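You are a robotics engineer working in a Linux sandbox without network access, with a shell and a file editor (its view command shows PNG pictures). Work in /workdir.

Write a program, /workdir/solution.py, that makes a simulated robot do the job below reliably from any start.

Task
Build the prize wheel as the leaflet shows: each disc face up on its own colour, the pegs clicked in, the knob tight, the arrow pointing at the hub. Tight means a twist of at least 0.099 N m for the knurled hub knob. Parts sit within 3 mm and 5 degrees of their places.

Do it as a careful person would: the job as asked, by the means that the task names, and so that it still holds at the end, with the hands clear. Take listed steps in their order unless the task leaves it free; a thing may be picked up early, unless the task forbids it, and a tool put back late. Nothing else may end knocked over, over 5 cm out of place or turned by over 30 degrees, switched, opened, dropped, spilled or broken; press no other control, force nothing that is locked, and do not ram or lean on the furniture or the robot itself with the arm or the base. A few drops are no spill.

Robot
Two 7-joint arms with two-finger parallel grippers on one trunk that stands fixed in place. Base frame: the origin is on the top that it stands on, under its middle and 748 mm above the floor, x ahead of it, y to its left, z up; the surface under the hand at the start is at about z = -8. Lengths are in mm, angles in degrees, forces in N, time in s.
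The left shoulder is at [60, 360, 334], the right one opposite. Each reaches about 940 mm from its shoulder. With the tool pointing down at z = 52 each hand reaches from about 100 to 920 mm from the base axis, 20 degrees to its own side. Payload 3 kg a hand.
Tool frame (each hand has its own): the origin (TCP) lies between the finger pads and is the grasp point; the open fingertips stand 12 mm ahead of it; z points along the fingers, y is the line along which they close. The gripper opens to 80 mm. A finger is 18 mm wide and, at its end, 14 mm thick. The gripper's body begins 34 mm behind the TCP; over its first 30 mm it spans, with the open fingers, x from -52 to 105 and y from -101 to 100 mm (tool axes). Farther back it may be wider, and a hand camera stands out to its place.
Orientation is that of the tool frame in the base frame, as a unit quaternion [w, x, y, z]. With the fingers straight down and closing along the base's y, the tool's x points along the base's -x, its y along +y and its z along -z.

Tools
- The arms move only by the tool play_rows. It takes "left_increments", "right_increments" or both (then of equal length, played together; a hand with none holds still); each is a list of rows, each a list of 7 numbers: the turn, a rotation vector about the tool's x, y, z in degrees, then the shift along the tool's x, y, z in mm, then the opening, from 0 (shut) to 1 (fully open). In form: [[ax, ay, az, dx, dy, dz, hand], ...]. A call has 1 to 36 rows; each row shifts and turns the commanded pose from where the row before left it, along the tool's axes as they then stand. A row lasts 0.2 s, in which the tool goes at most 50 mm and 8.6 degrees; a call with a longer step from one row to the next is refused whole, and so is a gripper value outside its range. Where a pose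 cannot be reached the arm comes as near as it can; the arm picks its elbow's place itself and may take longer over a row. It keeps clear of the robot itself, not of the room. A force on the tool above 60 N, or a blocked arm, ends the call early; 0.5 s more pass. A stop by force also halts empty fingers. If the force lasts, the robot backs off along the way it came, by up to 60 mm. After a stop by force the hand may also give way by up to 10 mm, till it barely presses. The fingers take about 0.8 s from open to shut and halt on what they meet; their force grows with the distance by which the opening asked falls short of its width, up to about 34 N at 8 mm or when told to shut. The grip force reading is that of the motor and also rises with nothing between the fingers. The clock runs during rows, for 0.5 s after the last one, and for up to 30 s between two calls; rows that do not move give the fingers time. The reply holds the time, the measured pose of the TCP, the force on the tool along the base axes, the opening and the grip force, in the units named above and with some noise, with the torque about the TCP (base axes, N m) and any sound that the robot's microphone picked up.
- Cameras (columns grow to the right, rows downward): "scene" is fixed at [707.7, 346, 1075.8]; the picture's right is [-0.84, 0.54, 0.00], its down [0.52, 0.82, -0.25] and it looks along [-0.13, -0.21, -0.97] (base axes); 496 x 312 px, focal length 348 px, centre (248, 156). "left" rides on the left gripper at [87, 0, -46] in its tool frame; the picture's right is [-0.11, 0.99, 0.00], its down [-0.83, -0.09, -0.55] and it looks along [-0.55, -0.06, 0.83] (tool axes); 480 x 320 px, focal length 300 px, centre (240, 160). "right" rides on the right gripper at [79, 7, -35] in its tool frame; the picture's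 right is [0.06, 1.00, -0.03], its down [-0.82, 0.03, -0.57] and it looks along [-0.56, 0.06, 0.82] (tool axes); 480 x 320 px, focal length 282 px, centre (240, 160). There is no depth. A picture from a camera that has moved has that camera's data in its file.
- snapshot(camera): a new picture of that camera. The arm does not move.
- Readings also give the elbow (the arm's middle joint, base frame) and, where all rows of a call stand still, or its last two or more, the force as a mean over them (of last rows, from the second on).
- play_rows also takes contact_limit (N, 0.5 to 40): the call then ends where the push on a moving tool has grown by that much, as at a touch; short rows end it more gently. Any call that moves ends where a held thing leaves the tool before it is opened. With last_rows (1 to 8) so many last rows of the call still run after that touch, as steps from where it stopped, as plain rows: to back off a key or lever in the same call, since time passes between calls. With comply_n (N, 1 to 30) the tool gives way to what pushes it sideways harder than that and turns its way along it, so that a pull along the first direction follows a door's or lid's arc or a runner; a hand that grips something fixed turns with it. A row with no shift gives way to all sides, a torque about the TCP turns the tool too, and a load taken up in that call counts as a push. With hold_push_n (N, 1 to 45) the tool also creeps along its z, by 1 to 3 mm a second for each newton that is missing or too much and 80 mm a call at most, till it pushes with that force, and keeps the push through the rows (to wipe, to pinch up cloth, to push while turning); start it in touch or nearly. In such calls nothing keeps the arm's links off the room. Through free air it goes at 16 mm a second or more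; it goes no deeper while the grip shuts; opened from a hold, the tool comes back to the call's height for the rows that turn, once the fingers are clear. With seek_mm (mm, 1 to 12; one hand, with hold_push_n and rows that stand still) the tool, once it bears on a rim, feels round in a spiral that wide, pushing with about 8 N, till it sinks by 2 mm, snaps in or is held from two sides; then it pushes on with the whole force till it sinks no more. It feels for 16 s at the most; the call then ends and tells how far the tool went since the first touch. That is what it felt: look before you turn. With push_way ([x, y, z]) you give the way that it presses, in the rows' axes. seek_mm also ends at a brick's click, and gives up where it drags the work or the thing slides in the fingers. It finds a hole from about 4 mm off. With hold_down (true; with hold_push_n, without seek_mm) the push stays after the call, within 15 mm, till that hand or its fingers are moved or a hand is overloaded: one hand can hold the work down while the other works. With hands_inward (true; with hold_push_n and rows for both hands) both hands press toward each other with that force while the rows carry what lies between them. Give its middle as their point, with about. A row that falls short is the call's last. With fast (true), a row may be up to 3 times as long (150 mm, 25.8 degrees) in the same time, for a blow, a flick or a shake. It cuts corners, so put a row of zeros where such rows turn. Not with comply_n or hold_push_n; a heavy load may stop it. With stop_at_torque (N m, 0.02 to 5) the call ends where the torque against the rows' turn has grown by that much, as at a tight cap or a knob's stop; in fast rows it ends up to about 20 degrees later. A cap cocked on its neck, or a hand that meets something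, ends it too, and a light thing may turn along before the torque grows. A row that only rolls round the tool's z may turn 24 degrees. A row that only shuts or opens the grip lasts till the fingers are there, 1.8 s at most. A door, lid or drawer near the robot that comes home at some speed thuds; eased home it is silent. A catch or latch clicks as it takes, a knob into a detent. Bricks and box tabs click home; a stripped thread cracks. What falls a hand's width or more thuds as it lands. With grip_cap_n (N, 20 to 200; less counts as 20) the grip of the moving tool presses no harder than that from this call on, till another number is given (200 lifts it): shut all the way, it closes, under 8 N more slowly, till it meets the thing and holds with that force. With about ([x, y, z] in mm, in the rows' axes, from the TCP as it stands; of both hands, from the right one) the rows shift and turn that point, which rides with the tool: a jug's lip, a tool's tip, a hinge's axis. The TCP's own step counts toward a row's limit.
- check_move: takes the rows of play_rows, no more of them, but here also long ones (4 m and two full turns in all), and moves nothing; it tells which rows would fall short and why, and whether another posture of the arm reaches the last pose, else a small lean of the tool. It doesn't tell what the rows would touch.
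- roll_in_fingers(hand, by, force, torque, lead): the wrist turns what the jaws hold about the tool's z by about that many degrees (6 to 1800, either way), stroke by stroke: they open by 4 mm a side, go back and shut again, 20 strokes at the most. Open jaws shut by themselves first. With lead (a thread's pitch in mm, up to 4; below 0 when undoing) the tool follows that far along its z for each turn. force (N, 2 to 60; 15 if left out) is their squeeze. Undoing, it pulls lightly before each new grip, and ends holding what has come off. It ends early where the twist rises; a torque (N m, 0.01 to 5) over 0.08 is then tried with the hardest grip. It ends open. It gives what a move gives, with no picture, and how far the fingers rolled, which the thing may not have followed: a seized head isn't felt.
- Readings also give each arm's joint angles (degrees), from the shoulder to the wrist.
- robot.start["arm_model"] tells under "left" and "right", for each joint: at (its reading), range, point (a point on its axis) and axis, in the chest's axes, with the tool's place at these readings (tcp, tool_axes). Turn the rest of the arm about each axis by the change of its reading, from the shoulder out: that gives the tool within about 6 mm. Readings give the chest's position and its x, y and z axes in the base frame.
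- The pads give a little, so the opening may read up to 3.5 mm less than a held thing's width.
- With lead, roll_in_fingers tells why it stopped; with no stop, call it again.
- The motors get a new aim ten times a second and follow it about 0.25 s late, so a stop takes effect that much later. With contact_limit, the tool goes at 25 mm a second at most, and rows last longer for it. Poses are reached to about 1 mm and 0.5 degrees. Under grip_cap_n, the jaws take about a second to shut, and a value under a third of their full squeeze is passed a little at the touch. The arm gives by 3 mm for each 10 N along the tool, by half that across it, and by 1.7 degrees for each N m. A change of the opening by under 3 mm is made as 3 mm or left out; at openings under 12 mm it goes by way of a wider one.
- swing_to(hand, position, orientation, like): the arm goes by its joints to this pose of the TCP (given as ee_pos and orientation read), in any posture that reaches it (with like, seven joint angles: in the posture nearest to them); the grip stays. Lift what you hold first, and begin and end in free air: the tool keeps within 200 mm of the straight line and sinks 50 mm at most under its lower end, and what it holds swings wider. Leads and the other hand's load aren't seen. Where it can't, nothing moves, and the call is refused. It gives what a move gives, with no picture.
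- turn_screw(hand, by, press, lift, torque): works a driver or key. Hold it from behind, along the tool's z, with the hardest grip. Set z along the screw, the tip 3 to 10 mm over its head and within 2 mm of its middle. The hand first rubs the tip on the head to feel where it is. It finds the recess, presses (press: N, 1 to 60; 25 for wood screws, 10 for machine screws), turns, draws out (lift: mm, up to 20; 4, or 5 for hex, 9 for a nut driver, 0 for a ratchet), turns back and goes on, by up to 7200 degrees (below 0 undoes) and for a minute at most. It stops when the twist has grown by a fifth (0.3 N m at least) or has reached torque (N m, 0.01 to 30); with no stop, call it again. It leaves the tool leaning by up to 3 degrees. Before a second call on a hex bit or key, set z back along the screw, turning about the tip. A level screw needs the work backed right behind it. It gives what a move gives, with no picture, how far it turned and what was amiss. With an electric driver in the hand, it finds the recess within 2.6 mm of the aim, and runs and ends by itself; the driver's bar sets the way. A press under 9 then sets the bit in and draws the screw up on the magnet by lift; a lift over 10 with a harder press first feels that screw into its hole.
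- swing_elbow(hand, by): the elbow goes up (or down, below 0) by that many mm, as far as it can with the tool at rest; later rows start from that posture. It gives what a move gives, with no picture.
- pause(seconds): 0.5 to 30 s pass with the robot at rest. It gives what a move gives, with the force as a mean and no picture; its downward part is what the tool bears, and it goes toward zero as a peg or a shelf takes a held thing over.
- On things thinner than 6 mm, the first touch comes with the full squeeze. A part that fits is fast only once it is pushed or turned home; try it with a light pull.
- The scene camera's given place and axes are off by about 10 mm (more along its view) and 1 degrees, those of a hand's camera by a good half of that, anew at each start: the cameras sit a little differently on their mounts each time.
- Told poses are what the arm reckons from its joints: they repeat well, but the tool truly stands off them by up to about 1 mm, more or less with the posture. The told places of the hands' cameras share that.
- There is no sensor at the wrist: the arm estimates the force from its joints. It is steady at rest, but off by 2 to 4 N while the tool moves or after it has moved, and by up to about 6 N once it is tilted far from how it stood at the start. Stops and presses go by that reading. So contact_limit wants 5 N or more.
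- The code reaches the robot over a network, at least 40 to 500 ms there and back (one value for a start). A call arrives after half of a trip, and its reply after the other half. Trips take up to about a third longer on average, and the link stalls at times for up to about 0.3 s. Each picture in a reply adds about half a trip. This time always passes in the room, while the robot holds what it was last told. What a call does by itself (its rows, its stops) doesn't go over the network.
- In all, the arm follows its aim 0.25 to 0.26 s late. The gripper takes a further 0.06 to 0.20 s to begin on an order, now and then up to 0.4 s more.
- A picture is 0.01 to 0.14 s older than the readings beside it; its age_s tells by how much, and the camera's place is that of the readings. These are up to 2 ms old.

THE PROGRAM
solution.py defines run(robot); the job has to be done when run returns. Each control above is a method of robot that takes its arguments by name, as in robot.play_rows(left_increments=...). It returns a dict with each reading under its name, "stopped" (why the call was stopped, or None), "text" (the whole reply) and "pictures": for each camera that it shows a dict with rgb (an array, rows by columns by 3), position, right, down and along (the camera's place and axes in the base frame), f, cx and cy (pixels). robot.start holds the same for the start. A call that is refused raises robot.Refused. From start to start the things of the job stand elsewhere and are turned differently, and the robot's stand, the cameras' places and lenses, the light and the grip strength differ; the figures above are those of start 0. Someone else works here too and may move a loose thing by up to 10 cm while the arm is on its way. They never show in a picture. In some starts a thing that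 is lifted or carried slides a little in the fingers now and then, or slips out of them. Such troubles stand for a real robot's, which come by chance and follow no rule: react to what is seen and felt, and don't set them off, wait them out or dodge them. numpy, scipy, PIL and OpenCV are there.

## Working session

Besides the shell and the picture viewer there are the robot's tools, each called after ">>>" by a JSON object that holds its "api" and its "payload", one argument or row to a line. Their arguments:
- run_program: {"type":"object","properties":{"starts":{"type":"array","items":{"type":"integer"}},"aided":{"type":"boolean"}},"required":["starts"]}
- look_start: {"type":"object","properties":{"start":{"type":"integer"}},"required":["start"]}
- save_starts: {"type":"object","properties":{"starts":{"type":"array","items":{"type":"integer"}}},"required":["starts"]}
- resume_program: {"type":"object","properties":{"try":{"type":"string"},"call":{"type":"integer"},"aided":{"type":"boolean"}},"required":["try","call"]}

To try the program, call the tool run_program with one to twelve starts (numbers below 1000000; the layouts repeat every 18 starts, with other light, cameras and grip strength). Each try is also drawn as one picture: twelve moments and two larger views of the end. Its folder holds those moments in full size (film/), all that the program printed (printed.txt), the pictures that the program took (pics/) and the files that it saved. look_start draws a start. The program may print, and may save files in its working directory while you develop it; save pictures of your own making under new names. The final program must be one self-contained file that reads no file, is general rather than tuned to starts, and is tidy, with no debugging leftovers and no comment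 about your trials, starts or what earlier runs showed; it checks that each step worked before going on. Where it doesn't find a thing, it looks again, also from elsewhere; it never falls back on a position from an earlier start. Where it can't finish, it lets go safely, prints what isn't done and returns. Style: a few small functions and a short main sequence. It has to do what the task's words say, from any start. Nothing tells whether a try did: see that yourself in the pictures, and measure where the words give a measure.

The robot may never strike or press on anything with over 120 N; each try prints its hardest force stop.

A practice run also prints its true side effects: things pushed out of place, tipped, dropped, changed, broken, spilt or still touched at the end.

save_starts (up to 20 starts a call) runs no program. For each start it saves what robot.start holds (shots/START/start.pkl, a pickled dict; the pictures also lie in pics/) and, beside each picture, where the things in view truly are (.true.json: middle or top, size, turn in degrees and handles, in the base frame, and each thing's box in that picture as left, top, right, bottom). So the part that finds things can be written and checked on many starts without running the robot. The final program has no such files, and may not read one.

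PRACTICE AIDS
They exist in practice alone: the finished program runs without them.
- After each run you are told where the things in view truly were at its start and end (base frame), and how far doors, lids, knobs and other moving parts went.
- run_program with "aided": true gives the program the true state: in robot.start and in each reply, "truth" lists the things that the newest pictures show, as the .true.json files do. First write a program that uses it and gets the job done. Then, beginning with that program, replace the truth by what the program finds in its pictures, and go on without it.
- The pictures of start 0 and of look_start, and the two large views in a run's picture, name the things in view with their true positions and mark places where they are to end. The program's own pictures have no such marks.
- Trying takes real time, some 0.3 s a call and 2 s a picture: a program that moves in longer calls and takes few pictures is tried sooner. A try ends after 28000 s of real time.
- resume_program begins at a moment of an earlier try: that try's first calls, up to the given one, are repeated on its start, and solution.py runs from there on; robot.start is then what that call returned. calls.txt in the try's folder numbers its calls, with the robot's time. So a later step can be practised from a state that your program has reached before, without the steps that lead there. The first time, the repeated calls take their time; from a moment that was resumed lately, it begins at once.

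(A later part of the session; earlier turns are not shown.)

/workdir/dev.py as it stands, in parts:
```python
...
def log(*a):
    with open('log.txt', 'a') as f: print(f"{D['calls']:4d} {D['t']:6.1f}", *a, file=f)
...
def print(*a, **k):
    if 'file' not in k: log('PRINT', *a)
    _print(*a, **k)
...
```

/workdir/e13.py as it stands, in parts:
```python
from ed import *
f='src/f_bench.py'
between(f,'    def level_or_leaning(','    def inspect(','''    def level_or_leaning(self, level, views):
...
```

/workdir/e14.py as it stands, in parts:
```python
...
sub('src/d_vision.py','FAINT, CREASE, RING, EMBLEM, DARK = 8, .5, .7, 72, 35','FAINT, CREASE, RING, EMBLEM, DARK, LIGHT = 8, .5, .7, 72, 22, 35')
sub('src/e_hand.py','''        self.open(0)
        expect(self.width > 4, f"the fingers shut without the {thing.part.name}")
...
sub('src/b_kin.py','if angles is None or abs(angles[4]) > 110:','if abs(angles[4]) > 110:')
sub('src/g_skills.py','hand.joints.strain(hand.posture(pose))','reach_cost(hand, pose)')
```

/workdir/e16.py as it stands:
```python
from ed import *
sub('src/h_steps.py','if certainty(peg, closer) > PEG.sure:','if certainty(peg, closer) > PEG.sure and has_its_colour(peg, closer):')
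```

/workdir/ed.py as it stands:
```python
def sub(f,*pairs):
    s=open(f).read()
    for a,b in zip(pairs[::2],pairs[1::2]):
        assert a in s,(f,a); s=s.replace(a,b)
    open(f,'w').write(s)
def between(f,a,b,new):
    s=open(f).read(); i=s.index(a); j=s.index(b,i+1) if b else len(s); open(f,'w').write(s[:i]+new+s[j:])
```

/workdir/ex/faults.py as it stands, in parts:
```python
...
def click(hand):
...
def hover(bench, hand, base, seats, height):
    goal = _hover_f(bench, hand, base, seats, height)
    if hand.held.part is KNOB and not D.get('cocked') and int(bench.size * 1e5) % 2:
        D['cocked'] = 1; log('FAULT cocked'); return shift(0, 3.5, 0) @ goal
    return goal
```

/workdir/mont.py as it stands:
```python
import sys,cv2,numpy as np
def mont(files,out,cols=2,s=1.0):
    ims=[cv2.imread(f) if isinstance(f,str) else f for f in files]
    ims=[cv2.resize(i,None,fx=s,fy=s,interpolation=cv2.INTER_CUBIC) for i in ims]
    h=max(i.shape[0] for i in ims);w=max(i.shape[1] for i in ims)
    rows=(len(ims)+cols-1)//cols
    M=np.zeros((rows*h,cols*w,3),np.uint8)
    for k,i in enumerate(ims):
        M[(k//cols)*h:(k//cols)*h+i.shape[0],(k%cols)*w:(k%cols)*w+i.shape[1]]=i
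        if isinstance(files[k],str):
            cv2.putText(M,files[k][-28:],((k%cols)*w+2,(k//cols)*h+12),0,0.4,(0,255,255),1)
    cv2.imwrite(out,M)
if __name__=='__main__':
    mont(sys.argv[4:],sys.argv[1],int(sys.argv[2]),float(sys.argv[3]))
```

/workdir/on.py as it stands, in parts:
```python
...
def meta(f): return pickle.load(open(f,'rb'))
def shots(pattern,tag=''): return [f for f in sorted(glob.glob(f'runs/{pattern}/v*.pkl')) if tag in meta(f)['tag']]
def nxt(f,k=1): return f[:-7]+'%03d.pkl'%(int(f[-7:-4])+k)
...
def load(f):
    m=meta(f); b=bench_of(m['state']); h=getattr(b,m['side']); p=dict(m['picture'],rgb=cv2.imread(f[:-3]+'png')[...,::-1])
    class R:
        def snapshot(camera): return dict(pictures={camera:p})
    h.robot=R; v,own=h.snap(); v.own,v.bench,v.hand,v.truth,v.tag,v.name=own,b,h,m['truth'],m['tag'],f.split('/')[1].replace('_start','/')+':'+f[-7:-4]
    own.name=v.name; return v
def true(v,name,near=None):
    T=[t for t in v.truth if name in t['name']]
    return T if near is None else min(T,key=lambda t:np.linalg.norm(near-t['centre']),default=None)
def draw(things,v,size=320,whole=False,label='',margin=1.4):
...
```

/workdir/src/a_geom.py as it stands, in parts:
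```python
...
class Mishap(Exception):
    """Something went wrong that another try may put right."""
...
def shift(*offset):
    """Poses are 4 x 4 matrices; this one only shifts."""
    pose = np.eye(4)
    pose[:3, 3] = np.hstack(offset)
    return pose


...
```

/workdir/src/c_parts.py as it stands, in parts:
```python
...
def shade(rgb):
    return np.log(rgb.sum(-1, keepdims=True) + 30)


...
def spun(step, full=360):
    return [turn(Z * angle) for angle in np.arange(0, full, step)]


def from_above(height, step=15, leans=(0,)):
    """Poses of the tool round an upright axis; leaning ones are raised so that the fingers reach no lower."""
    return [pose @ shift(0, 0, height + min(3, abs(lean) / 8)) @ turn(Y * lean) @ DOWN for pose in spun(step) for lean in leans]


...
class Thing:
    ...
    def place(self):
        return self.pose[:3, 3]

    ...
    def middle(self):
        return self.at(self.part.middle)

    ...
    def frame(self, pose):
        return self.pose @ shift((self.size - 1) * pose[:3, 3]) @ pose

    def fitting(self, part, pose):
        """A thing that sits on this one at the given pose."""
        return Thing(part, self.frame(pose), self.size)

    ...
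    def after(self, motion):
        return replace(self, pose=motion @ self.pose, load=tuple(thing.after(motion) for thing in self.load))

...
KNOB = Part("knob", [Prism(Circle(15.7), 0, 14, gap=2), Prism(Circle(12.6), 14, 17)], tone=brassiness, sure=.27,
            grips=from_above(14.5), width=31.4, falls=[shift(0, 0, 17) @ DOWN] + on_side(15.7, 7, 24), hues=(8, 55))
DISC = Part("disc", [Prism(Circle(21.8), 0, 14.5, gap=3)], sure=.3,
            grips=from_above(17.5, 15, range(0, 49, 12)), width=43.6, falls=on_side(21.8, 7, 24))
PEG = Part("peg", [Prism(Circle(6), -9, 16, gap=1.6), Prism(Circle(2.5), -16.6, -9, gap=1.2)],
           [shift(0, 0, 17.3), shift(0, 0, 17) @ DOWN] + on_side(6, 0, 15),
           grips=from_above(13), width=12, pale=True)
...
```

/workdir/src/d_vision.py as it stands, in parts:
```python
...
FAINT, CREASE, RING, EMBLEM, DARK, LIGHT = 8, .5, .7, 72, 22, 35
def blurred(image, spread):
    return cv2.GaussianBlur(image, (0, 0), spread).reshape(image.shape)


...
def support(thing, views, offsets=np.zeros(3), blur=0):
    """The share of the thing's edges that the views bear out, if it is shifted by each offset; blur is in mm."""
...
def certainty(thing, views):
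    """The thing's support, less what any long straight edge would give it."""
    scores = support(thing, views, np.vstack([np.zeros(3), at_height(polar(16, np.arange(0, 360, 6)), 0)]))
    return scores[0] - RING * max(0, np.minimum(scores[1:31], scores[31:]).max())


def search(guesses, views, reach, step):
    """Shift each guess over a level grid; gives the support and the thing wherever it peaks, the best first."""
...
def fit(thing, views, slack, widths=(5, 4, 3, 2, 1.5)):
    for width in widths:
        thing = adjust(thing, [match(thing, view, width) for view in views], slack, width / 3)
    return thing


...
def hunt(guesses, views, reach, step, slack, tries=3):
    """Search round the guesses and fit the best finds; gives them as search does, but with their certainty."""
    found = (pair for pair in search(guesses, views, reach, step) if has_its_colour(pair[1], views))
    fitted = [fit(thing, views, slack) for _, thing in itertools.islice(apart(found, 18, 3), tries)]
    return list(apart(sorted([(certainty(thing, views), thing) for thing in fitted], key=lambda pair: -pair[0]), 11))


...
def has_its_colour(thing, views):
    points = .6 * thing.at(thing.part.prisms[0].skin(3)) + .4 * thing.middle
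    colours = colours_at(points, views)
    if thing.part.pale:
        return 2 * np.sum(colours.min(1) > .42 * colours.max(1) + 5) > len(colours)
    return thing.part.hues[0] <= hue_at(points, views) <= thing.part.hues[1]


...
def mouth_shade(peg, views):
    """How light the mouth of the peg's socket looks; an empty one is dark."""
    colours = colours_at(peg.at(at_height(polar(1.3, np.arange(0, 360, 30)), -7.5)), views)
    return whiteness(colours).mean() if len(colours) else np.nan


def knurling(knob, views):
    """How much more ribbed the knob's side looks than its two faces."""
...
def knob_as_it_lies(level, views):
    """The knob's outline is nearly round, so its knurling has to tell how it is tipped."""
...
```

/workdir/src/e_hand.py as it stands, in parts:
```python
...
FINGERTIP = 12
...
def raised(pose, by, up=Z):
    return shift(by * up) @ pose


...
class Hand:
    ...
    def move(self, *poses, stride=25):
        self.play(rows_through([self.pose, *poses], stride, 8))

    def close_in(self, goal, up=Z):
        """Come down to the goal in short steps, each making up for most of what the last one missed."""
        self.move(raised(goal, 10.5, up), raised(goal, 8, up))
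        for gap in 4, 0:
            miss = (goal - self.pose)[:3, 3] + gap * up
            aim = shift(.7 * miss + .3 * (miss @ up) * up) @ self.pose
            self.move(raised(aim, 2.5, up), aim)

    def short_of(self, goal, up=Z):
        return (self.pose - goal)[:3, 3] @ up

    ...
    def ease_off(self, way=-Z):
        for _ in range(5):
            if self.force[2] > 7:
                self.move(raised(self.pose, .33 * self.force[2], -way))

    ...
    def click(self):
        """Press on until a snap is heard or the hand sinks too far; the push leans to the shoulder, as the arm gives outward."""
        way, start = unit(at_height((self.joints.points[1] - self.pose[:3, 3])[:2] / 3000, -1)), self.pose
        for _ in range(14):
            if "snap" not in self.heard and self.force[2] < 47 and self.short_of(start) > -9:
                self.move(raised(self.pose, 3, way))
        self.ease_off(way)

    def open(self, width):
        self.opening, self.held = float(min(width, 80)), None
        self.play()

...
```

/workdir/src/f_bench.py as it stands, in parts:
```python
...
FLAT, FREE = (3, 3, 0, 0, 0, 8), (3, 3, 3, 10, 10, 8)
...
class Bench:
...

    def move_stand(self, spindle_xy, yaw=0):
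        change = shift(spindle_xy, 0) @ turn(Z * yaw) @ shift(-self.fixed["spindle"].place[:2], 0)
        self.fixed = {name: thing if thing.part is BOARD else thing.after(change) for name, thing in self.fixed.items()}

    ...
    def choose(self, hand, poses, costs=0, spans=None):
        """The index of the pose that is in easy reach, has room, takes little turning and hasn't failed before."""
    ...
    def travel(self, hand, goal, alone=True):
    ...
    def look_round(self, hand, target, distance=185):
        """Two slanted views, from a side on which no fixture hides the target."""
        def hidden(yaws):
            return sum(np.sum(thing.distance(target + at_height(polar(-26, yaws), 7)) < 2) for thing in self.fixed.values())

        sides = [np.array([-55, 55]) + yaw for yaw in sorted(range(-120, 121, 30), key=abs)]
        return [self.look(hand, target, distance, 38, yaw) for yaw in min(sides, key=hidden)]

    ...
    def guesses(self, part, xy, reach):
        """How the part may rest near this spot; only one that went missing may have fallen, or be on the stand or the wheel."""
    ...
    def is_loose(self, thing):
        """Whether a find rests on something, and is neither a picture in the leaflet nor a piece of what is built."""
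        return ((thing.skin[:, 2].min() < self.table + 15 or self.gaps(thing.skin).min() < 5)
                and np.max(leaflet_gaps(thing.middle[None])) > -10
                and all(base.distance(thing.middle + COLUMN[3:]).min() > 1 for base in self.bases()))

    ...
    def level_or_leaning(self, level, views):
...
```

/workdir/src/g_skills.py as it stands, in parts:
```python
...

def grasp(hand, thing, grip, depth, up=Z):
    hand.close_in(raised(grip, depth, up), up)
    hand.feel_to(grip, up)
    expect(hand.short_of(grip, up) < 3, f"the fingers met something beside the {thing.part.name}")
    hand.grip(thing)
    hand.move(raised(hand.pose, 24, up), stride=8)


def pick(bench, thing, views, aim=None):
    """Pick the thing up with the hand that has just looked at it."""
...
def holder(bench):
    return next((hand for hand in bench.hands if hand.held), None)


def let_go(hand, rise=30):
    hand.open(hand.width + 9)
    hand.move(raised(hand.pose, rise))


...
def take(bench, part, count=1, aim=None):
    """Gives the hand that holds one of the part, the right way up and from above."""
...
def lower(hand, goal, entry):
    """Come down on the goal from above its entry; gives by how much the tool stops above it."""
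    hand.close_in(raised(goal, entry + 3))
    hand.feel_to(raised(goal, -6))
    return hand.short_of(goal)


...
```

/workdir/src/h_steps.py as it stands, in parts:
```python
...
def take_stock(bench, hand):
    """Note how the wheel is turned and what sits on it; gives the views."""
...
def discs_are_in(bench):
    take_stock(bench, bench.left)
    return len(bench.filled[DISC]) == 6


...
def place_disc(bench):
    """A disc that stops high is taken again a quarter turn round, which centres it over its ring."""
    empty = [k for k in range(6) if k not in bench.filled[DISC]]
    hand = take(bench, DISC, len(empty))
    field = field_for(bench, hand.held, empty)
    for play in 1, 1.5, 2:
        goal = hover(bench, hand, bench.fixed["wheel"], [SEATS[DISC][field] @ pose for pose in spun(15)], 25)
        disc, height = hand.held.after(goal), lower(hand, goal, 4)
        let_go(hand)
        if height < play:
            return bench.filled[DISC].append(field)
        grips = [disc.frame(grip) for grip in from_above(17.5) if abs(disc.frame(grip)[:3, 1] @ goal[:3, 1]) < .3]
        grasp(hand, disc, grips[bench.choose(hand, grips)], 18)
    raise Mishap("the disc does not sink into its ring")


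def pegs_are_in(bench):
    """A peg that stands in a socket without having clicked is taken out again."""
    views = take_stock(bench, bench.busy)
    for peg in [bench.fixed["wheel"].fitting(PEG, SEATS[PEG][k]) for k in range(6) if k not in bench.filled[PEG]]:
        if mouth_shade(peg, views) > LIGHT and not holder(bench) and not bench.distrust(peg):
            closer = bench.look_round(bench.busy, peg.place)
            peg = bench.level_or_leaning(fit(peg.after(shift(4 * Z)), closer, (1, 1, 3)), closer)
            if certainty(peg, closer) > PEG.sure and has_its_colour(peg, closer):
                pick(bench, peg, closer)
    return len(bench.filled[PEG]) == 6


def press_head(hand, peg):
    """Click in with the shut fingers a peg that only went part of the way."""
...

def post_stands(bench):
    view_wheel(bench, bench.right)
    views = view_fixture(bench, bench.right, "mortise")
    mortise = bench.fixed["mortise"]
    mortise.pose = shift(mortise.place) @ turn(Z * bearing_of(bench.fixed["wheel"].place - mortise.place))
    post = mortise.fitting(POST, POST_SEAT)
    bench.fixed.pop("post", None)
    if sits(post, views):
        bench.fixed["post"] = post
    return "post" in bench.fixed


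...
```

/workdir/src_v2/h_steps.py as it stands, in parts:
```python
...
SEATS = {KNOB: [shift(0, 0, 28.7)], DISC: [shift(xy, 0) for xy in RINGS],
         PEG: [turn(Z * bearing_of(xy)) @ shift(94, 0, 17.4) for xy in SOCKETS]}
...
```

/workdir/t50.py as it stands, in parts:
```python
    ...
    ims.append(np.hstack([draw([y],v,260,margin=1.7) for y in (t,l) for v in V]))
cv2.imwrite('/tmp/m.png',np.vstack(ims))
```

```bash
cd /workdir && cat > t51.py <<'E'
from on import *
# knob on the wheel: which tone finds it in the two view_wheel pictures
cases=[('033_start49',(484,102,44)),('033_start51',(481,112,49)),('033_start57',(488,137,48))]
def ribs(rgb):
    s=shade(rgb); return 300*blurred(abs(s-blurred(s,1.2)),1.5)
for run,c in cases:
    F=[f for f in shots(run,'view_wheel') if int(f[-7:-4])>50][::2][:4]
    for f in F:
        V=[load(f),load(nxt(f))]; b=load(nxt(f,2)).bench; b.missed={KNOB}
        T=true(V[0],'knob') or true(V[1],'knob'); cc=np.array(T[0]['centre'] if T else c)
        out=f"{V[0].name} {cc} tilt {T and T[0]['tilt']}"
        for tone in brassiness,colour:
            KNOB.tone=tone
            G=b.guesses(KNOB,b.fixed['wheel'].place[:2],45); G=[g for g in G if g.middle[2]>b.table+40]
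            R=[(s,t) for s,t in hunt(G,V,100,2.5,FLAT,40) if b.is_loose(t)]
            out+=f'\n   {tone.__name__}: '+' '.join(f"{'*' if np.linalg.norm(t.middle-cc)<10 else ''}{s:.2f}/{knurling(knob_as_it_lies(t,V),V):.2f}" for s,t in R[:8])
        print(out,flush=True)
E
time ./py t51.py
```

```text
033/49:051 [486. 109.  44.] tilt 90
   brassiness: 0.25/0.31 0.18/0.61 0.17/0.74 0.16/0.57 0.16/0.41 0.15/0.64 *0.14/0.63 0.13/0.72
   colour: 0.31/0.37 *0.26/0.59 0.16/0.58 0.15/0.31 0.14/0.57 0.13/0.53 0.13/0.33 0.12/0.72
033/49:059 [486. 109.  44.] tilt 90
   brassiness: 0.24/0.32 0.19/0.37 *0.17/0.68 0.16/0.67 0.15/0.53 0.14/0.54 0.14/0.67 0.13/0.59
   colour: 0.32/0.37 0.20/0.67 0.18/0.59 0.15/0.47 0.12/0.51 0.12/0.66 0.12/0.67 0.12/0.65
033/49:104 [484 102  44] tilt []
   brassiness: 0.21/0.59 0.20/0.77 0.18/0.67 0.16/0.62 *0.15/0.45 0.15/0.40 0.14/0.63 0.14/0.62
   colour: 0.28/0.39 0.20/0.66 0.15/0.63 0.15/0.68 0.13/0.42 0.13/0.70 0.11/0.48 0.11/0.67
033/49:135 [486. 109.  44.] tilt 90
   brassiness: 0.25/0.79 0.24/0.57 0.20/0.62 0.17/0.38 0.16/0.60 0.14/0.52 0.13/0.21 0.13/0.67
   colour: 0.27/0.54 0.25/0.78 0.13/0.72 0.13/0.53 0.12/0.70 0.12/0.71 0.12/0.41 0.12/0.54
033/51:053 [481 112  49] tilt []
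   brassiness: 0.26/0.23 *0.20/0.61 0.20/0.49 0.19/0.60 0.17/0.48 0.15/0.62 0.14/0.74 0.12/0.47
   colour: 0.29/0.36 0.24/0.18 0.17/0.47 0.15/0.44 0.14/0.68 0.09/0.68 0.09/0.71 0.07/0.45
033/51:090 [480. 113.  50.] tilt 167
   brassiness: 0.24/0.35 *0.20/0.63 0.19/0.69 0.16/0.65 0.14/0.59 0.13/0.79 0.13/0.35 0.13/0.46
   colour: 0.28/0.53 0.18/0.83 0.17/0.53 0.12/0.63 0.11/0.55 0.11/0.73 0.08/0.38 0.03/0.48
033/51:127 [480. 113.  50.] tilt 167
   brassiness: *0.21/0.55 0.19/0.46 0.15/0.57 0.14/0.65 0.14/0.57 0.13/0.66 0.13/0.60 0.12/0.67
   colour: 0.25/0.36 0.22/0.30 0.22/0.58 0.14/0.33 0.13/0.51 0.13/0.65 0.11/0.55 0.10/0.35
033/51:160 [481 112  49] tilt []
   brassiness: 0.25/0.21 *0.24/0.58 0.23/0.37 0.21/0.75 0.20/0.41 0.17/0.44 0.17/0.60 0.17/0.59
   colour: 0.26/0.74 0.25/0.28 0.15/0.45 0.13/0.62 0.12/0.58 0.11/0.40 0.06/0.37 0.06/0.42
033/57:051 [488. 137.  48.] tilt 89
   brassiness: 0.26/0.65 0.23/0.70 0.16/0.64 0.16/0.63 0.15/0.66 *0.14/0.60 0.14/0.36 0.13/0.58
   colour: 0.28/0.46 0.28/0.52 0.21/0.56 *0.19/0.59 0.16/0.62 0.13/0.68 0.10/0.74 0.10/0.35
033/57:084 [488. 137.  48.] tilt 89
   brassiness: 0.26/0.37 0.20/0.51 0.18/0.67 0.17/0.52 0.17/0.58 0.16/0.40 *0.15/0.58 0.15/0.71
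   colour: 0.35/0.39 0.22/0.66 0.21/0.65 0.18/0.53 0.15/0.70 0.14/0.45 0.14/0.59 0.14/0.76
033/57:125 [488. 137.  48.] tilt 89
   brassiness: 0.20/0.53 0.19/0.72 0.19/0.72 0.18/0.77 0.17/0.36 0.17/0.65 *0.15/0.61 0.15/0.59
   colour: 0.27/0.37 0.25/0.46 0.20/0.65 *0.19/0.64 0.19/0.57 0.14/0.67 0.13/0.11 0.11/0.43
033/57:168 [488. 137.  48.] tilt 89
   brassiness: 0.26/0.38 0.22/0.44 0.19/0.78 0.18/0.68 0.17/0.63 0.17/0.57 0.14/0.73 0.14/0.67
   colour: 0.29/0.43 0.24/0.80 0.19/0.72 0.17/0.62 0.13/0.72 0.13/0.57 0.13/0.54 0.12/0.54
real	2m37.184s
user	2m34.969s
sys	0m1.400s
```

```bash
cd /workdir && grep -H "grasp.move\|recover.move" runs/02[4-9]*/log.txt runs/03*/log.txt | sed 's/[][,]/ /g' | awk '{for(i=1;i<=NF;i++) if($i=="F"){print $(i+3), $1, $2, $5, $(i+5)}}' | sort -n | awk 'NR<=22{print} {a[NR]=$1} END{print NR, a[int(NR*.05)], a[int(NR/2)], a[int(NR*.95)]}'; grep -B3 "PRINT.*slipped" runs/0[23]*/log.txt | grep "left the tool\|PRINT" | sed 's/, / /g; s/  */ /g' | cut -c1-130
```

```text
-11.3 runs/033_start50/log.txt: 946 grasp.move 10.7
-9.7 runs/029_start44/log.txt: 111 grasp.move 34.8
-9.7 runs/033_start56/log.txt: 595 recover.move 10.8
-9.4 runs/029_start44/log.txt: 89 grasp.move 36.0
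-9.2 runs/033_start56/log.txt: 592 grasp.move 10.8
-8.7 runs/027_start23/log.txt:1149 1651.6 3 9.9
-8.2 runs/026_start0/log.txt: 62 grasp.move 34.6
-6.7 runs/027_start26/log.txt: 63 grasp.move 34.9
-6.7 runs/033_start58/log.txt: 547 grasp.move 11.2
-6.6 runs/033_start57/log.txt: 65 grasp.move 32.0
-6.3 runs/024_start12/log.txt: 58 grasp.move 31.9
-6.3 runs/026_start8/log.txt: 61 grasp.move 34.8
-6.2 runs/026_start6/log.txt: 63 grasp.move 31.1
-6.2 runs/033_start58/log.txt: 550 recover.move 11.2
-6.1 runs/033_start53/log.txt: 64 grasp.move 32.3
-5.7 runs/032_start47/log.txt: 75 grasp.move 34.3
-5.5 runs/026_start11/log.txt: 61 grasp.move 35.5
-5.5 runs/033_start52/log.txt: 63 grasp.move 34.2
-5.2 runs/032_start40/log.txt: 62 grasp.move 34.0
-5.1 runs/027_start29/log.txt: 88 grasp.move 35.6
-4.9 runs/027_start23/log.txt: 62 grasp.move 31.5
-4.7 runs/026_start14/log.txt: 63 grasp.move 33.6
872 -3.5 -0.8 1.2
runs/021_start19/log.txt- 320 655.4 l travel.fly 15 [552.6 94.4 109.2] F [-2.6 0.4 0.7] w 0.0 q [ 20 125 -14 33 -16] {'stopped': '
runs/021_start19/log.txt: 320 655.4 PRINT Mishap: the peg slipped out of the fingers
runs/024_start12/log.txt: 522 1248.5 PRINT Mishap: the peg slipped out of the fingers
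runs/024_start9/log.txt- 83 171.2 r grasp.move 3 [563.2 -268.8 42.1] F [1.4 -0.4 0.1] w 0.0 q [-12 133 16 21 -31] {'stopped': 'the
runs/024_start9/log.txt: 83 171.2 PRINT Mishap: the knob slipped out of the fingers
runs/024_start9/log.txt- 407 901.3 l travel.fly 16 [548.4 300.4 55.1] F [0.8 0.4 1.0] w 0.0 q [ 23 136 -22 23 6] {'stopped': 'the 
runs/024_start9/log.txt: 407 901.3 PRINT Mishap: the peg slipped out of the fingers
runs/027_start23/log.txt- 453 837.6 l lay_down.feel_to 11 [600.3 440.0 14.2] F [1.3 -2.4 2.9] w 9.9 q [ 17 124 -25 23 -111] {'stop
runs/027_start23/log.txt: 453 837.6 PRINT Mishap: the peg slipped out of the fingers
runs/027_start32/log.txt- 62 110.9 r travel.fly 11 [477.8 -226.9 126.1] F [0.2 -0.2 0.3] w 0.0 q [-22 149 5 26 14] {'stopped': 'th
runs/027_start32/log.txt: 62 110.9 PRINT Mishap: the wheel slipped out of the fingers
runs/033_start49/log.txt- 387 886.7 l grasp.move 3 [488.1 150.5 66.0] F [0.2 1.0 -1.4] w 0.0 q [ 0 129 -8 45 -12] {'stopped': 'the
runs/033_start49/log.txt: 388 887.6 PRINT Mishap: the knob slipped out of the fingers
runs/033_start58/log.txt- 149 343.1 r travel.fly 9 [642.7 -292.2 113.0] F [0.4 1.2 -0.3] w 0.0 q [ 33 115 -23 45 -92] {'stopped': 
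runs/033_start58/log.txt: 150 344.2 PRINT Mishap: the knob slipped out of the fingers
```

```bash
cd /workdir && cp -r src src_v6 && cat > e17.py <<'E'
from ed import *
f='src/h_steps.py'
between(f,'def pegs_are_in(bench):','def post_stands(bench):','''def press_head(bench, peg):
    """Click in with the shut fingers a peg that only went part of the way."""
    hand, poses = bench.busy, [peg.frame(pose) for pose in from_above(17 + FINGERTIP, 180)]
    hand.opening = 0
    goal = poses[bench.choose(hand, poses)]
    bench.travel(hand, raised(goal, 25))
    lower(hand, goal, 2)
    hand.click()
    hand.move(raised(hand.pose, 30))


def pegs_are_in(bench):
    """A peg that stands in a socket without having clicked is pressed home; one that leans there is taken out again."""
    views = take_stock(bench, bench.busy)
    for socket in bench.empty(PEG):
        peg = bench.fixed["wheel"].fitting(PEG, SEATS[PEG][socket])
        if mouth_shade(peg, views) > LIGHT and not holder(bench):
            closer = bench.look_round(bench.busy, peg.place)
            peg = bench.level_or_leaning(fit(peg.after(shift(4 * Z)), closer, (1, 1, 3)), closer)
            if certainty(peg, closer) < PEG.sure or not has_its_colour(peg, closer):
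                continue
            if peg.tilt > 12 and not bench.troubles:
                pick(bench, peg, closer)
            else:
                press_head(bench, peg)
                bench.filled[PEG].append(socket)
                return pegs_are_in(bench)
    return not bench.empty(PEG)


def place_peg(bench):
    hand, wheel = take(bench, PEG), bench.fixed["wheel"]
    socket = min(bench.empty(PEG), key=lambda k: wheel.frame(SEATS[PEG][k])[1, 3])
    for offset in (0, 0), (1.7, 0), (-1.7, 0), (0, 1.4), (0, -1.4), (3, 0), (-3, 0):
        goal = hover(bench, hand, wheel, [SEATS[PEG][socket] @ pose for pose in spun(180)], 24) @ shift(offset, 0)
        touch = lower(hand, goal, 10)
        if hand.click():
            bench.filled[PEG].append(socket)
        if socket in bench.filled[PEG] or hand.short_of(goal) < touch - 3.2:
            return let_go(hand, 40)
        lift(hand)
    raise Mishap("the peg does not go into its socket")


''')
sub(f,'''    empty = [k for k in range(6) if k not in bench.filled[DISC]]
''','''    empty = bench.empty(DISC)
''','return len(bench.filled[DISC]) == 6','return not bench.empty(DISC)','goal[:3, 1]) < .3]','goal[:3, 1]) < .55]')
f='src/f_bench.py'
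sub(f,'''    def move_stand(self''','''    def empty(self, part):
        """The numbers of the wheel's seats that still lack this part."""
        return [k for k in range(6) if k not in self.filled[part]]

    def move_stand(self''')
f='src/g_skills.py'
sub(f,'''def grasp(hand''','''def lift(hand, up=Z):
    """Lift the held thing clear; a peg that pulls the stand up with it is put back."""
    start = hand.pose
    hand.move(raised(start, 24, up), stride=8)
    if hand.held.part is PEG and hand.force[2] < -5.5:
        hand.move(start, stride=8)
        let_go(hand)
        raise Mishap("the peg is stuck in its socket")


def grasp(hand''','''    hand.move(raised(hand.pose, 24, up), stride=8)
''','''    lift(hand, up)
''','''    hand.close_in(raised(goal, entry + 3))
''','''    hand.close_in(raised(goal, entry + 3))
    hand.heard = ""
''')
f='src/e_hand.py'
sub(f,'''"""Press on until a snap is heard or the hand sinks too far; the push leans to the shoulder, as the arm gives outward."""''','''"""Press on, leaning to the shoulder as the arm gives outward; gives whether a snap was heard."""''','''        self.ease_off(way)
''','''        self.ease_off(way)
        return "snap" in self.heard
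''')
E
./py e17.py; cat ed.py; cat ex/faults.py; cat build.py; sed -n 1,60p src/a_geom.py
```

```text
def sub(f,*pairs):
    s=open(f).read()
    for a,b in zip(pairs[::2],pairs[1::2]):
        assert a in s,(f,a); s=s.replace(a,b)
    open(f,'w').write(s)
def between(f,a,b,new):
    s=open(f).read(); i=s.index(a); j=s.index(b,i+1) if b else len(s); open(f,'w').write(s[:i]+new+s[j:])

# faults on purpose: a peg left unclicked, a knob set on off centre
_click = Hand.click
def click(hand):
    b = D['bench']
    if len(b.filled[PEG]) == 1 and not D.get('unclicked'):
        D['unclicked'] = 1; start = hand.pose
        way = unit(at_height((hand.joints.points[1] - hand.pose[:3, 3])[:2] / 3000, -1))
        while hand.force[2] < 17 and 'snap' not in hand.heard and hand.short_of(start) > -9: hand.move(raised(hand.pose, 3, way))
        hand.ease_off(way); let_go(hand, 40); log('FAULT unclicked', hand.heard)
        raise Mishap('left unclicked on purpose')
    _click(hand)
Hand.click = click
_hover_f = hover
def hover(bench, hand, base, seats, height):
    goal = _hover_f(bench, hand, base, seats, height)
    if hand.held.part is KNOB and not D.get('cocked') and int(bench.size * 1e5) % 2:
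        D['cocked'] = 1; log('FAULT cocked'); return shift(0, 3.5, 0) @ goal
    return goal
import glob,sys,pickle
src=''.join(open(f).read() for f in sorted(glob.glob('src/*.py')))
a=dict(x.split('=') for x in sys.argv[1:])
if 'final' not in a:
    st=pickle.load(open(a['resume'],'rb')) if 'resume' in a else None
    if st: st['plain'].pop('troubles',0)
    src+=open('dev.py').read()+f"\nnan=np.nan\nRESUME={st!r}\nSKIP=[{a.get('skip','')}]\nLIMIT={a.get('limit',2500)}\n"+(open('ex/arm.py').read() if st else '')
    if 'extra' in a: src+='\n'+open(a['extra']).read()
open('solution.py','w').write(src); compile(src,'s','exec'); print(len(src.splitlines()),'lines')
import contextlib
import functools
import itertools
from dataclasses import dataclass, replace

import cv2
import numpy as np
from scipy import ndimage
from scipy.optimize import linear_sum_assignment, minimize
from scipy.spatial.transform import Rotation

X, Y, Z = np.eye(3)


class Mishap(Exception):
    """Something went wrong that another try may put right."""


class Slip(Mishap):
    """The held thing left its place between the fingers."""


def expect(condition, otherwise):
    if not condition:
        raise Mishap(otherwise)


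# ---------------------------------------------------------------- geometry

def unit(v):
    return v / (np.linalg.norm(v, axis=-1, keepdims=True) + 1e-12)


def shift(*offset):
    """Poses are 4 x 4 matrices; this one only shifts."""
    pose = np.eye(4)
    pose[:3, 3] = np.hstack(offset)
    return pose


def turn(degrees):
    """The pose that only turns, by a rotation vector."""
    pose = np.eye(4)
    pose[:3, :3] = cv2.Rodrigues(np.radians(np.asarray(degrees, float)))[0]
    return pose


def turn_of(pose):
    return Rotation.from_matrix(pose[:3, :3]).as_rotvec(degrees=True)


def inverse(pose):
    return np.linalg.inv(pose)


def moved(pose, points):
    return np.asarray(points) @ pose[:3, :3].T + pose[:3, 3]


def polar(radius, degrees):
```

```bash
cd /workdir; sed -n 60,170p src/a_geom.py; cat t45.py | head -40
```

```text
def polar(radius, degrees):
    angle = np.radians(degrees)
    return np.stack([radius * np.cos(angle), radius * np.sin(angle)], -1)


def bearing_of(v):
    return np.degrees(np.arctan2(v[1], v[0]))


def wrapped(degrees):
    return (degrees + 180) % 360 - 180


def at_height(xy, z):
    xy = np.asarray(xy, float)
    return np.concatenate([xy, 0 * xy[..., :1] + z], -1)


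class Circle:
    def __init__(self, radius, centre=(0, 0)):
        self.radius, self.centre = radius, np.array(centre, float)

    def distance(self, xy):
        return np.hypot(xy[..., 0] - self.centre[0], xy[..., 1] - self.centre[1]) - self.radius

    def rim(self, gap):
        """Points round the outline, and the outward normals there."""
        normal = polar(1, np.linspace(0, 360, int(2 * np.pi * self.radius / gap) + 2, endpoint=False))
        return self.centre + self.radius * normal, normal

    def corners(self, eye):
        """Where an upright wall on this outline shows an upright edge to the eye."""
        away = eye - self.centre
        spread = np.degrees(np.arccos(min(1, self.radius / (np.linalg.norm(away) + 1e-9))))
        normal = polar(1, bearing_of(away) + np.array([-spread, spread]))
        return self.centre + self.radius * normal, normal


class Polygon:
    def __init__(self, points):
        self.points = np.array(points, float)
        self.sides = np.roll(self.points, -1, 0) - self.points
        self.normals = unit(self.sides)[:, ::-1] * [1, -1]

    def distance(self, xy):
        x, y = xy[..., :1] - self.points[:, 0], xy[..., 1:] - self.points[:, 1]
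        dx, dy = self.sides.T
        along = np.clip((x * dx + y * dy) / (dx ** 2 + dy ** 2), 0, 1)
        gap = np.sqrt(((x - along * dx) ** 2 + (y - along * dy) ** 2).min(-1))
        crossings = (((y >= 0) != (y >= dy)) & ((x * dy - y * dx) * dy < 0)).sum(-1)
        return np.where(crossings % 2, -gap, gap)

    def rim(self, gap):
        ends = np.r_[0, np.cumsum(np.linalg.norm(self.sides, axis=1))]
        place = np.interp(np.arange(gap / 2, ends[-1], gap), ends, np.arange(len(ends)))
        side = place.astype(int)
        return self.points[side] + (place - side)[:, None] * self.sides[side], self.normals[side]

    def corners(self, eye):
        before = np.roll(self.normals, 1, 0)
        sharp = (before * self.normals).sum(1) < .3
        return self.points[sharp], unit(before + self.normals)[sharp]


def square(side):
    return rectangle(-side / 2, side / 2, -side / 2, side / 2)


def rectangle(x0, x1, y0, y1):
    return Polygon([(x0, y0), (x1, y0), (x1, y1), (x0, y1)])


class Prism:
    """An upright piece of a part: an outline, maybe with a hole, between two heights.

    Its edges are looked for in pictures at points a gap apart; with no gap, they are not.
    Rough edges serve to find a thing, but not to measure it.
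    """

    def __init__(self, outline, foot, top, hole=None, gap=None, rough=False):
        self.outline, self.foot, self.top, self.hole, self.gap, self.rough = outline, foot, top, hole, gap, rough

    def distance(self, points):
        flat = self.outline.distance(points[..., :2])
        if self.hole:
            flat = np.maximum(flat, -self.hole.distance(points[..., :2]))
        tall = np.maximum(self.foot - points[..., 2], points[..., 2] - self.top)
        return np.where(np.minimum(flat, tall) > 0, np.hypot(flat, tall), np.maximum(flat, tall))

    def skin(self, gap=6):
        """Points on its walls."""
        xy = np.vstack([self.outline.rim(gap)[0], self.outline.corners(1e3 * X[:2])[0]])
        heights = np.linspace(self.foot, self.top, int(self.top - self.foot) // 20 + 2)
        return np.vstack([at_height(xy, z) for z in heights])

    def edges(self, eye):
        """Rows of point, tangent, outward direction and whether it is a contour to the eye."""
        rows = []
        for outline, sign in [(self.outline, 1)] + [(self.hole, -1)] * bool(self.hole):
            xy, normal = outline.rim(self.gap)
            wall_seen = ((eye[:2] - xy) * normal).sum(1) * sign > 0
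            for z, up in (self.top, 1), (self.foot, -1):
                contour = wall_seen != ((eye[2] - z) * up > 0)
                rows.append(np.column_stack([at_height(xy, z), at_height(normal[:, ::-1] * [-1, 1], 0),
                                             at_height(sign * normal, up), contour]))
        heights = np.arange(self.foot + self.gap / 2, self.top, self.gap)
        for xy, normal in zip(*self.outline.corners(eye[:2])):
            rows.append(np.reshape([[*xy, z, 0, 0, 1, *normal, 0, True] for z in heights], (-1, 10)))
        return np.vstack(rows)
from on import *
K=pickle.load(open('/tmp/knobs2.pkl','rb'))
src=open('src/d_vision.py').read(); a=src.index('def knob_as_it_lies'); exec(src[a:src.index('def is_face_down')].replace('return level if misfit(0 * start) < best.fun + .12 else changed','return changed'))
M=lambda t,V:knurling(t,V)+support(t,V)/2
for i,(f,tr,size,C) in list(enumerate(K))[int(sys.argv[1])::2]:
    V=[load(f),load(nxt(f))]; t0=time.time()
    T=[Thing(KNOB,c[0],size) for c in C]; R=[knob_as_it_lies(t,V) for t in T]
    if tr==0 and M(T[0],V)>max(.8,max(M(r,V) for r in R)-.07): continue
    print(i,tr,' | '.join(f'{M(a,V):5.2f} -> {b.tilt:3.0f} {M(b,V):.2f} k {knurling(b,V):.2f} c {certainty(b,V):.2f} dz {b.middle[2]-a.middle[2]:4.1f}' for a,b in zip(T,R)))
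```

```bash
cd /workdir && cat > t52.py <<'E'
from on import *
import re
# data set: all inspections, with the truth of the part pooled between two drops/picks
OUT=[]
for run in sorted(glob.glob('runs/02[479]_*')+glob.glob('runs/03[0-9]_*')):
    segs=[[]]; last=[]
    for l in open(run+'/log.txt'):
        if ' PIC ' in l: last.append(int(l.split()[3])); segs[-1].append(('pic',last[-1])); tag=l.split()[-1]
        if ' INSPECT ' in l: segs[-1].append(('ins',last[-2],l,tag))
        if ' SCAN ' in l and 'find' in tag: segs[-1].append(('scan',last[-3],l,tag))
        if '.open ' in l or 'grasp.feel_to' in l or 'screw_knob 0' in l: segs.append([])
    for s in segs:
        T={}
        for e in s:
            if e[0]=='pic':
                for t in meta(f'{run}/v{e[1]:03d}.pkl')['truth']: T[t['name'],tuple(np.round(np.array(t['centre'])/6)) if 'peg' in t['name'] else 0]=t
        for e in s:
            if e[0]!='pic': OUT.append(dict(kind=e[0],f=f'{run}/v{e[1]:03d}.pkl',line=e[2],tag=e[3],truth=list(T.values()),guess=np.array(re.search(r'guess \[([^]]*)\]',e[2]).group(1).split(),float) if e[0]=='ins' else None))
pickle.dump(OUT,open('/tmp/cases.pkl','wb')); print(len(OUT))
for c in OUT:
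    if c['kind']=='ins':
        for tag,name in ('screw_knob','knob'),('set_post','pointer post'):
            T=[t for t in c['truth'] if name in t['name']]
            if tag in c['tag'] and T and np.linalg.norm(c['guess'][:2]-T[0]['centre'][:2])<50 and ('None' in c['line']): print(c['f'],c['guess'],T[0]['centre'],T[0]['tilt'])
E
./py t52.py
```

```text
1507
runs/032_start40/v290.pkl [478.9  13.3  43.1] [447.0, 32.0, 53.0] 78
runs/032_start40/v305.pkl [479.5  13.8  43.1] [447.0, 32.0, 53.0] 78
runs/033_start49/v073.pkl [454.3 134.1  46.8] [486.0, 109.0, 44.0] 90
runs/033_start49/v091.pkl [484.6 100.8  45.5] [486.0, 109.0, 44.0] 90
runs/033_start49/v109.pkl [477.1 157.5  45.5] [486.0, 109.0, 44.0] 90
runs/033_start49/v119.pkl [447.5 124.7  30.2] [486.0, 109.0, 44.0] 90
runs/033_start49/v170.pkl [484.3 107.7  45.5] [484.0, 102.0, 44.0] 90
runs/033_start49/v203.pkl [435.5 108.9  45.5] [484.0, 102.0, 44.0] 90
runs/033_start49/v216.pkl [484.5 109.   45.5] [484.0, 102.0, 44.0] 90
runs/033_start50/v055.pkl [460.3 -10.9  54.6] [496.0, -5.0, 51.0] 161
runs/033_start51/v063.pkl [482.4 115.2  37.1] [480.0, 113.0, 50.0] 167
runs/033_start51/v138.pkl [447.3 130.8  52.8] [480.0, 113.0, 50.0] 167
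runs/033_start51/v145.pkl [479.3 111.4  54.1] [480.0, 113.0, 50.0] 167
runs/033_start51/v165.pkl [442.1 144.5  52.8] [480.0, 113.0, 50.0] 167
runs/033_start51/v180.pkl [456.7 135.1  37.1] [480.0, 113.0, 50.0] 167
runs/033_start51/v187.pkl [479.6 111.9  54.1] [480.0, 113.0, 50.0] 167
runs/033_start52/v210.pkl [460.7  31.1  56.4] [502.0, 24.0, 49.0] 81
runs/033_start52/v225.pkl [460.   29.   56.4] [502.0, 24.0, 49.0] 81
runs/033_start52/v282.pkl [462.   28.6  56.4] [502.0, 24.0, 49.0] 81
runs/033_start57/v070.pkl [457.8 157.1  49.7] [488.0, 137.0, 48.0] 89
runs/033_start57/v101.pkl [481.  106.5  48.5] [488.0, 137.0, 48.0] 89
runs/033_start57/v115.pkl [465.3 152.3  48.5] [488.0, 137.0, 48.0] 89
runs/033_start57/v147.pkl [457.3 157.   33.7] [488.0, 137.0, 48.0] 89
runs/033_start57/v173.pkl [464.3 119.5  48.5] [488.0, 137.0, 48.0] 89
runs/033_start57/v194.pkl [480.1 105.7  48.5] [488.0, 137.0, 48.0] 89
runs/033_start57/v201.pkl [457.6 156.5  49.7] [488.0, 137.0, 48.0] 89
runs/033_start57/v255.pkl [450.3 146.3  48.5] [488.0, 137.0, 48.0] 89
runs/033_start57/v274.pkl [472.3 160.6  48.5] [488.0, 137.0, 48.0] 89
```

```bash
cd /workdir && cat > t53.py <<'E'
from on import *
C={c['f']:c for c in pickle.load(open('/tmp/cases.pkl','rb')) if c['kind']=='ins'}
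ims=[]
for name in sys.argv[1:]:
    r,n=name.split(':'); f=f"runs/{r.replace('/','_start')}/v{int(n):03d}.pkl"; c=C[f]
    V=[load(f),load(nxt(f))]; b=V[1].bench; g=min(b.loose,key=lambda t:np.linalg.norm(t.place-c['guess'])); b.loose.remove(g); b.missed={g.part}
    G=b.guesses(g.part,g.middle[:2],0); best=None
    for tilt in 0,90,180:
        for s,level in hunt([t for t in G if abs(t.tilt-tilt)<45],V,20,2,FLAT,6)[:1]:
            t=b.level_or_leaning(level,V); print(name,tilt,f'level {s:.2f} {level.middle} -> {t.middle} tilt {t.tilt:.0f} sup {support(t,V):.2f} cert {certainty(t,V):.2f} kn {knurling(t,V):.2f} loose {b.is_loose(t)}')
            if not best or certainty(t,V)>certainty(best,V): best=t
    ims+=[draw([best],v,240,margin=1.6) for v in V]
while len(ims)%6: ims.append(0*ims[0])
cv2.imwrite('/tmp/m.png',np.vstack([np.hstack(ims[i:i+6]) for i in range(0,len(ims),6)]))
E
./py t53.py 033/52:210 033/52:225 032/40:290 033/49:91 033/49:170 033/49:216 033/51:63 033/51:145 033/57:70
```

```text
033/52:210 90 level 0.17 [502.2  28.9  43.4] -> [502.12  22.44  43.49] tilt 71 sup 0.25 cert 0.17 kn 0.07 loose True
033/52:225 90 level 0.18 [502.13  28.58  43.4 ] -> [502.13  28.58  43.4 ] tilt 90 sup 0.24 cert 0.18 kn 0.30 loose True
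032/40:290 90 level 0.10 [454.02  22.36  43.14] -> [446.61  31.54  52.39] tilt 78 sup 0.43 cert 0.33 kn 0.37 loose True
033/49:91 90 level 0.19 [484.95 106.32  45.54] -> [484.95 106.32  45.54] tilt 90 sup 0.21 cert 0.19 kn 0.53 loose True
033/49:91 180 level 0.11 [474.76  95.    39.98] -> [474.47  94.86  40.47] tilt 96 sup 0.04 cert 0.02 kn 0.50 loose True
033/49:170 90 level 0.12 [490.92  99.2   45.54] -> [487.5  101.23  42.94] tilt 91 sup 0.05 cert 0.04 kn 0.64 loose True
033/49:216 90 level 0.12 [482.01  92.12  45.54] -> [483.37  94.88  43.81] tilt 108 sup 0.12 cert 0.10 kn 0.62 loose True
033/51:63 90 level 0.18 [481.94 112.71  52.84] -> [481.94 112.71  52.84] tilt 90 sup 0.19 cert 0.18 kn 0.43 loose True
033/51:145 90 level 0.20 [481.05 112.34  52.84] -> [482.13 112.22  51.38] tilt 53 sup 0.15 cert 0.13 kn 0.65 loose True
033/57:70 0 level 0.20 [450.52 151.2   40.32] -> [449.47 150.4   39.09] tilt 53 sup 0.12 cert 0.09 kn 0.36 loose True
033/57:70 90 level 0.21 [452.14 162.83  48.51] -> [450.46 163.66  50.73] tilt 53 sup 0.13 cert 0.11 kn 0.42 loose True
033/57:70 180 level 0.14 [450.32 148.36  43.14] -> [451.22 144.69  44.31] tilt 102 sup 0.04 cert 0.00 kn 0.52 loose True
```

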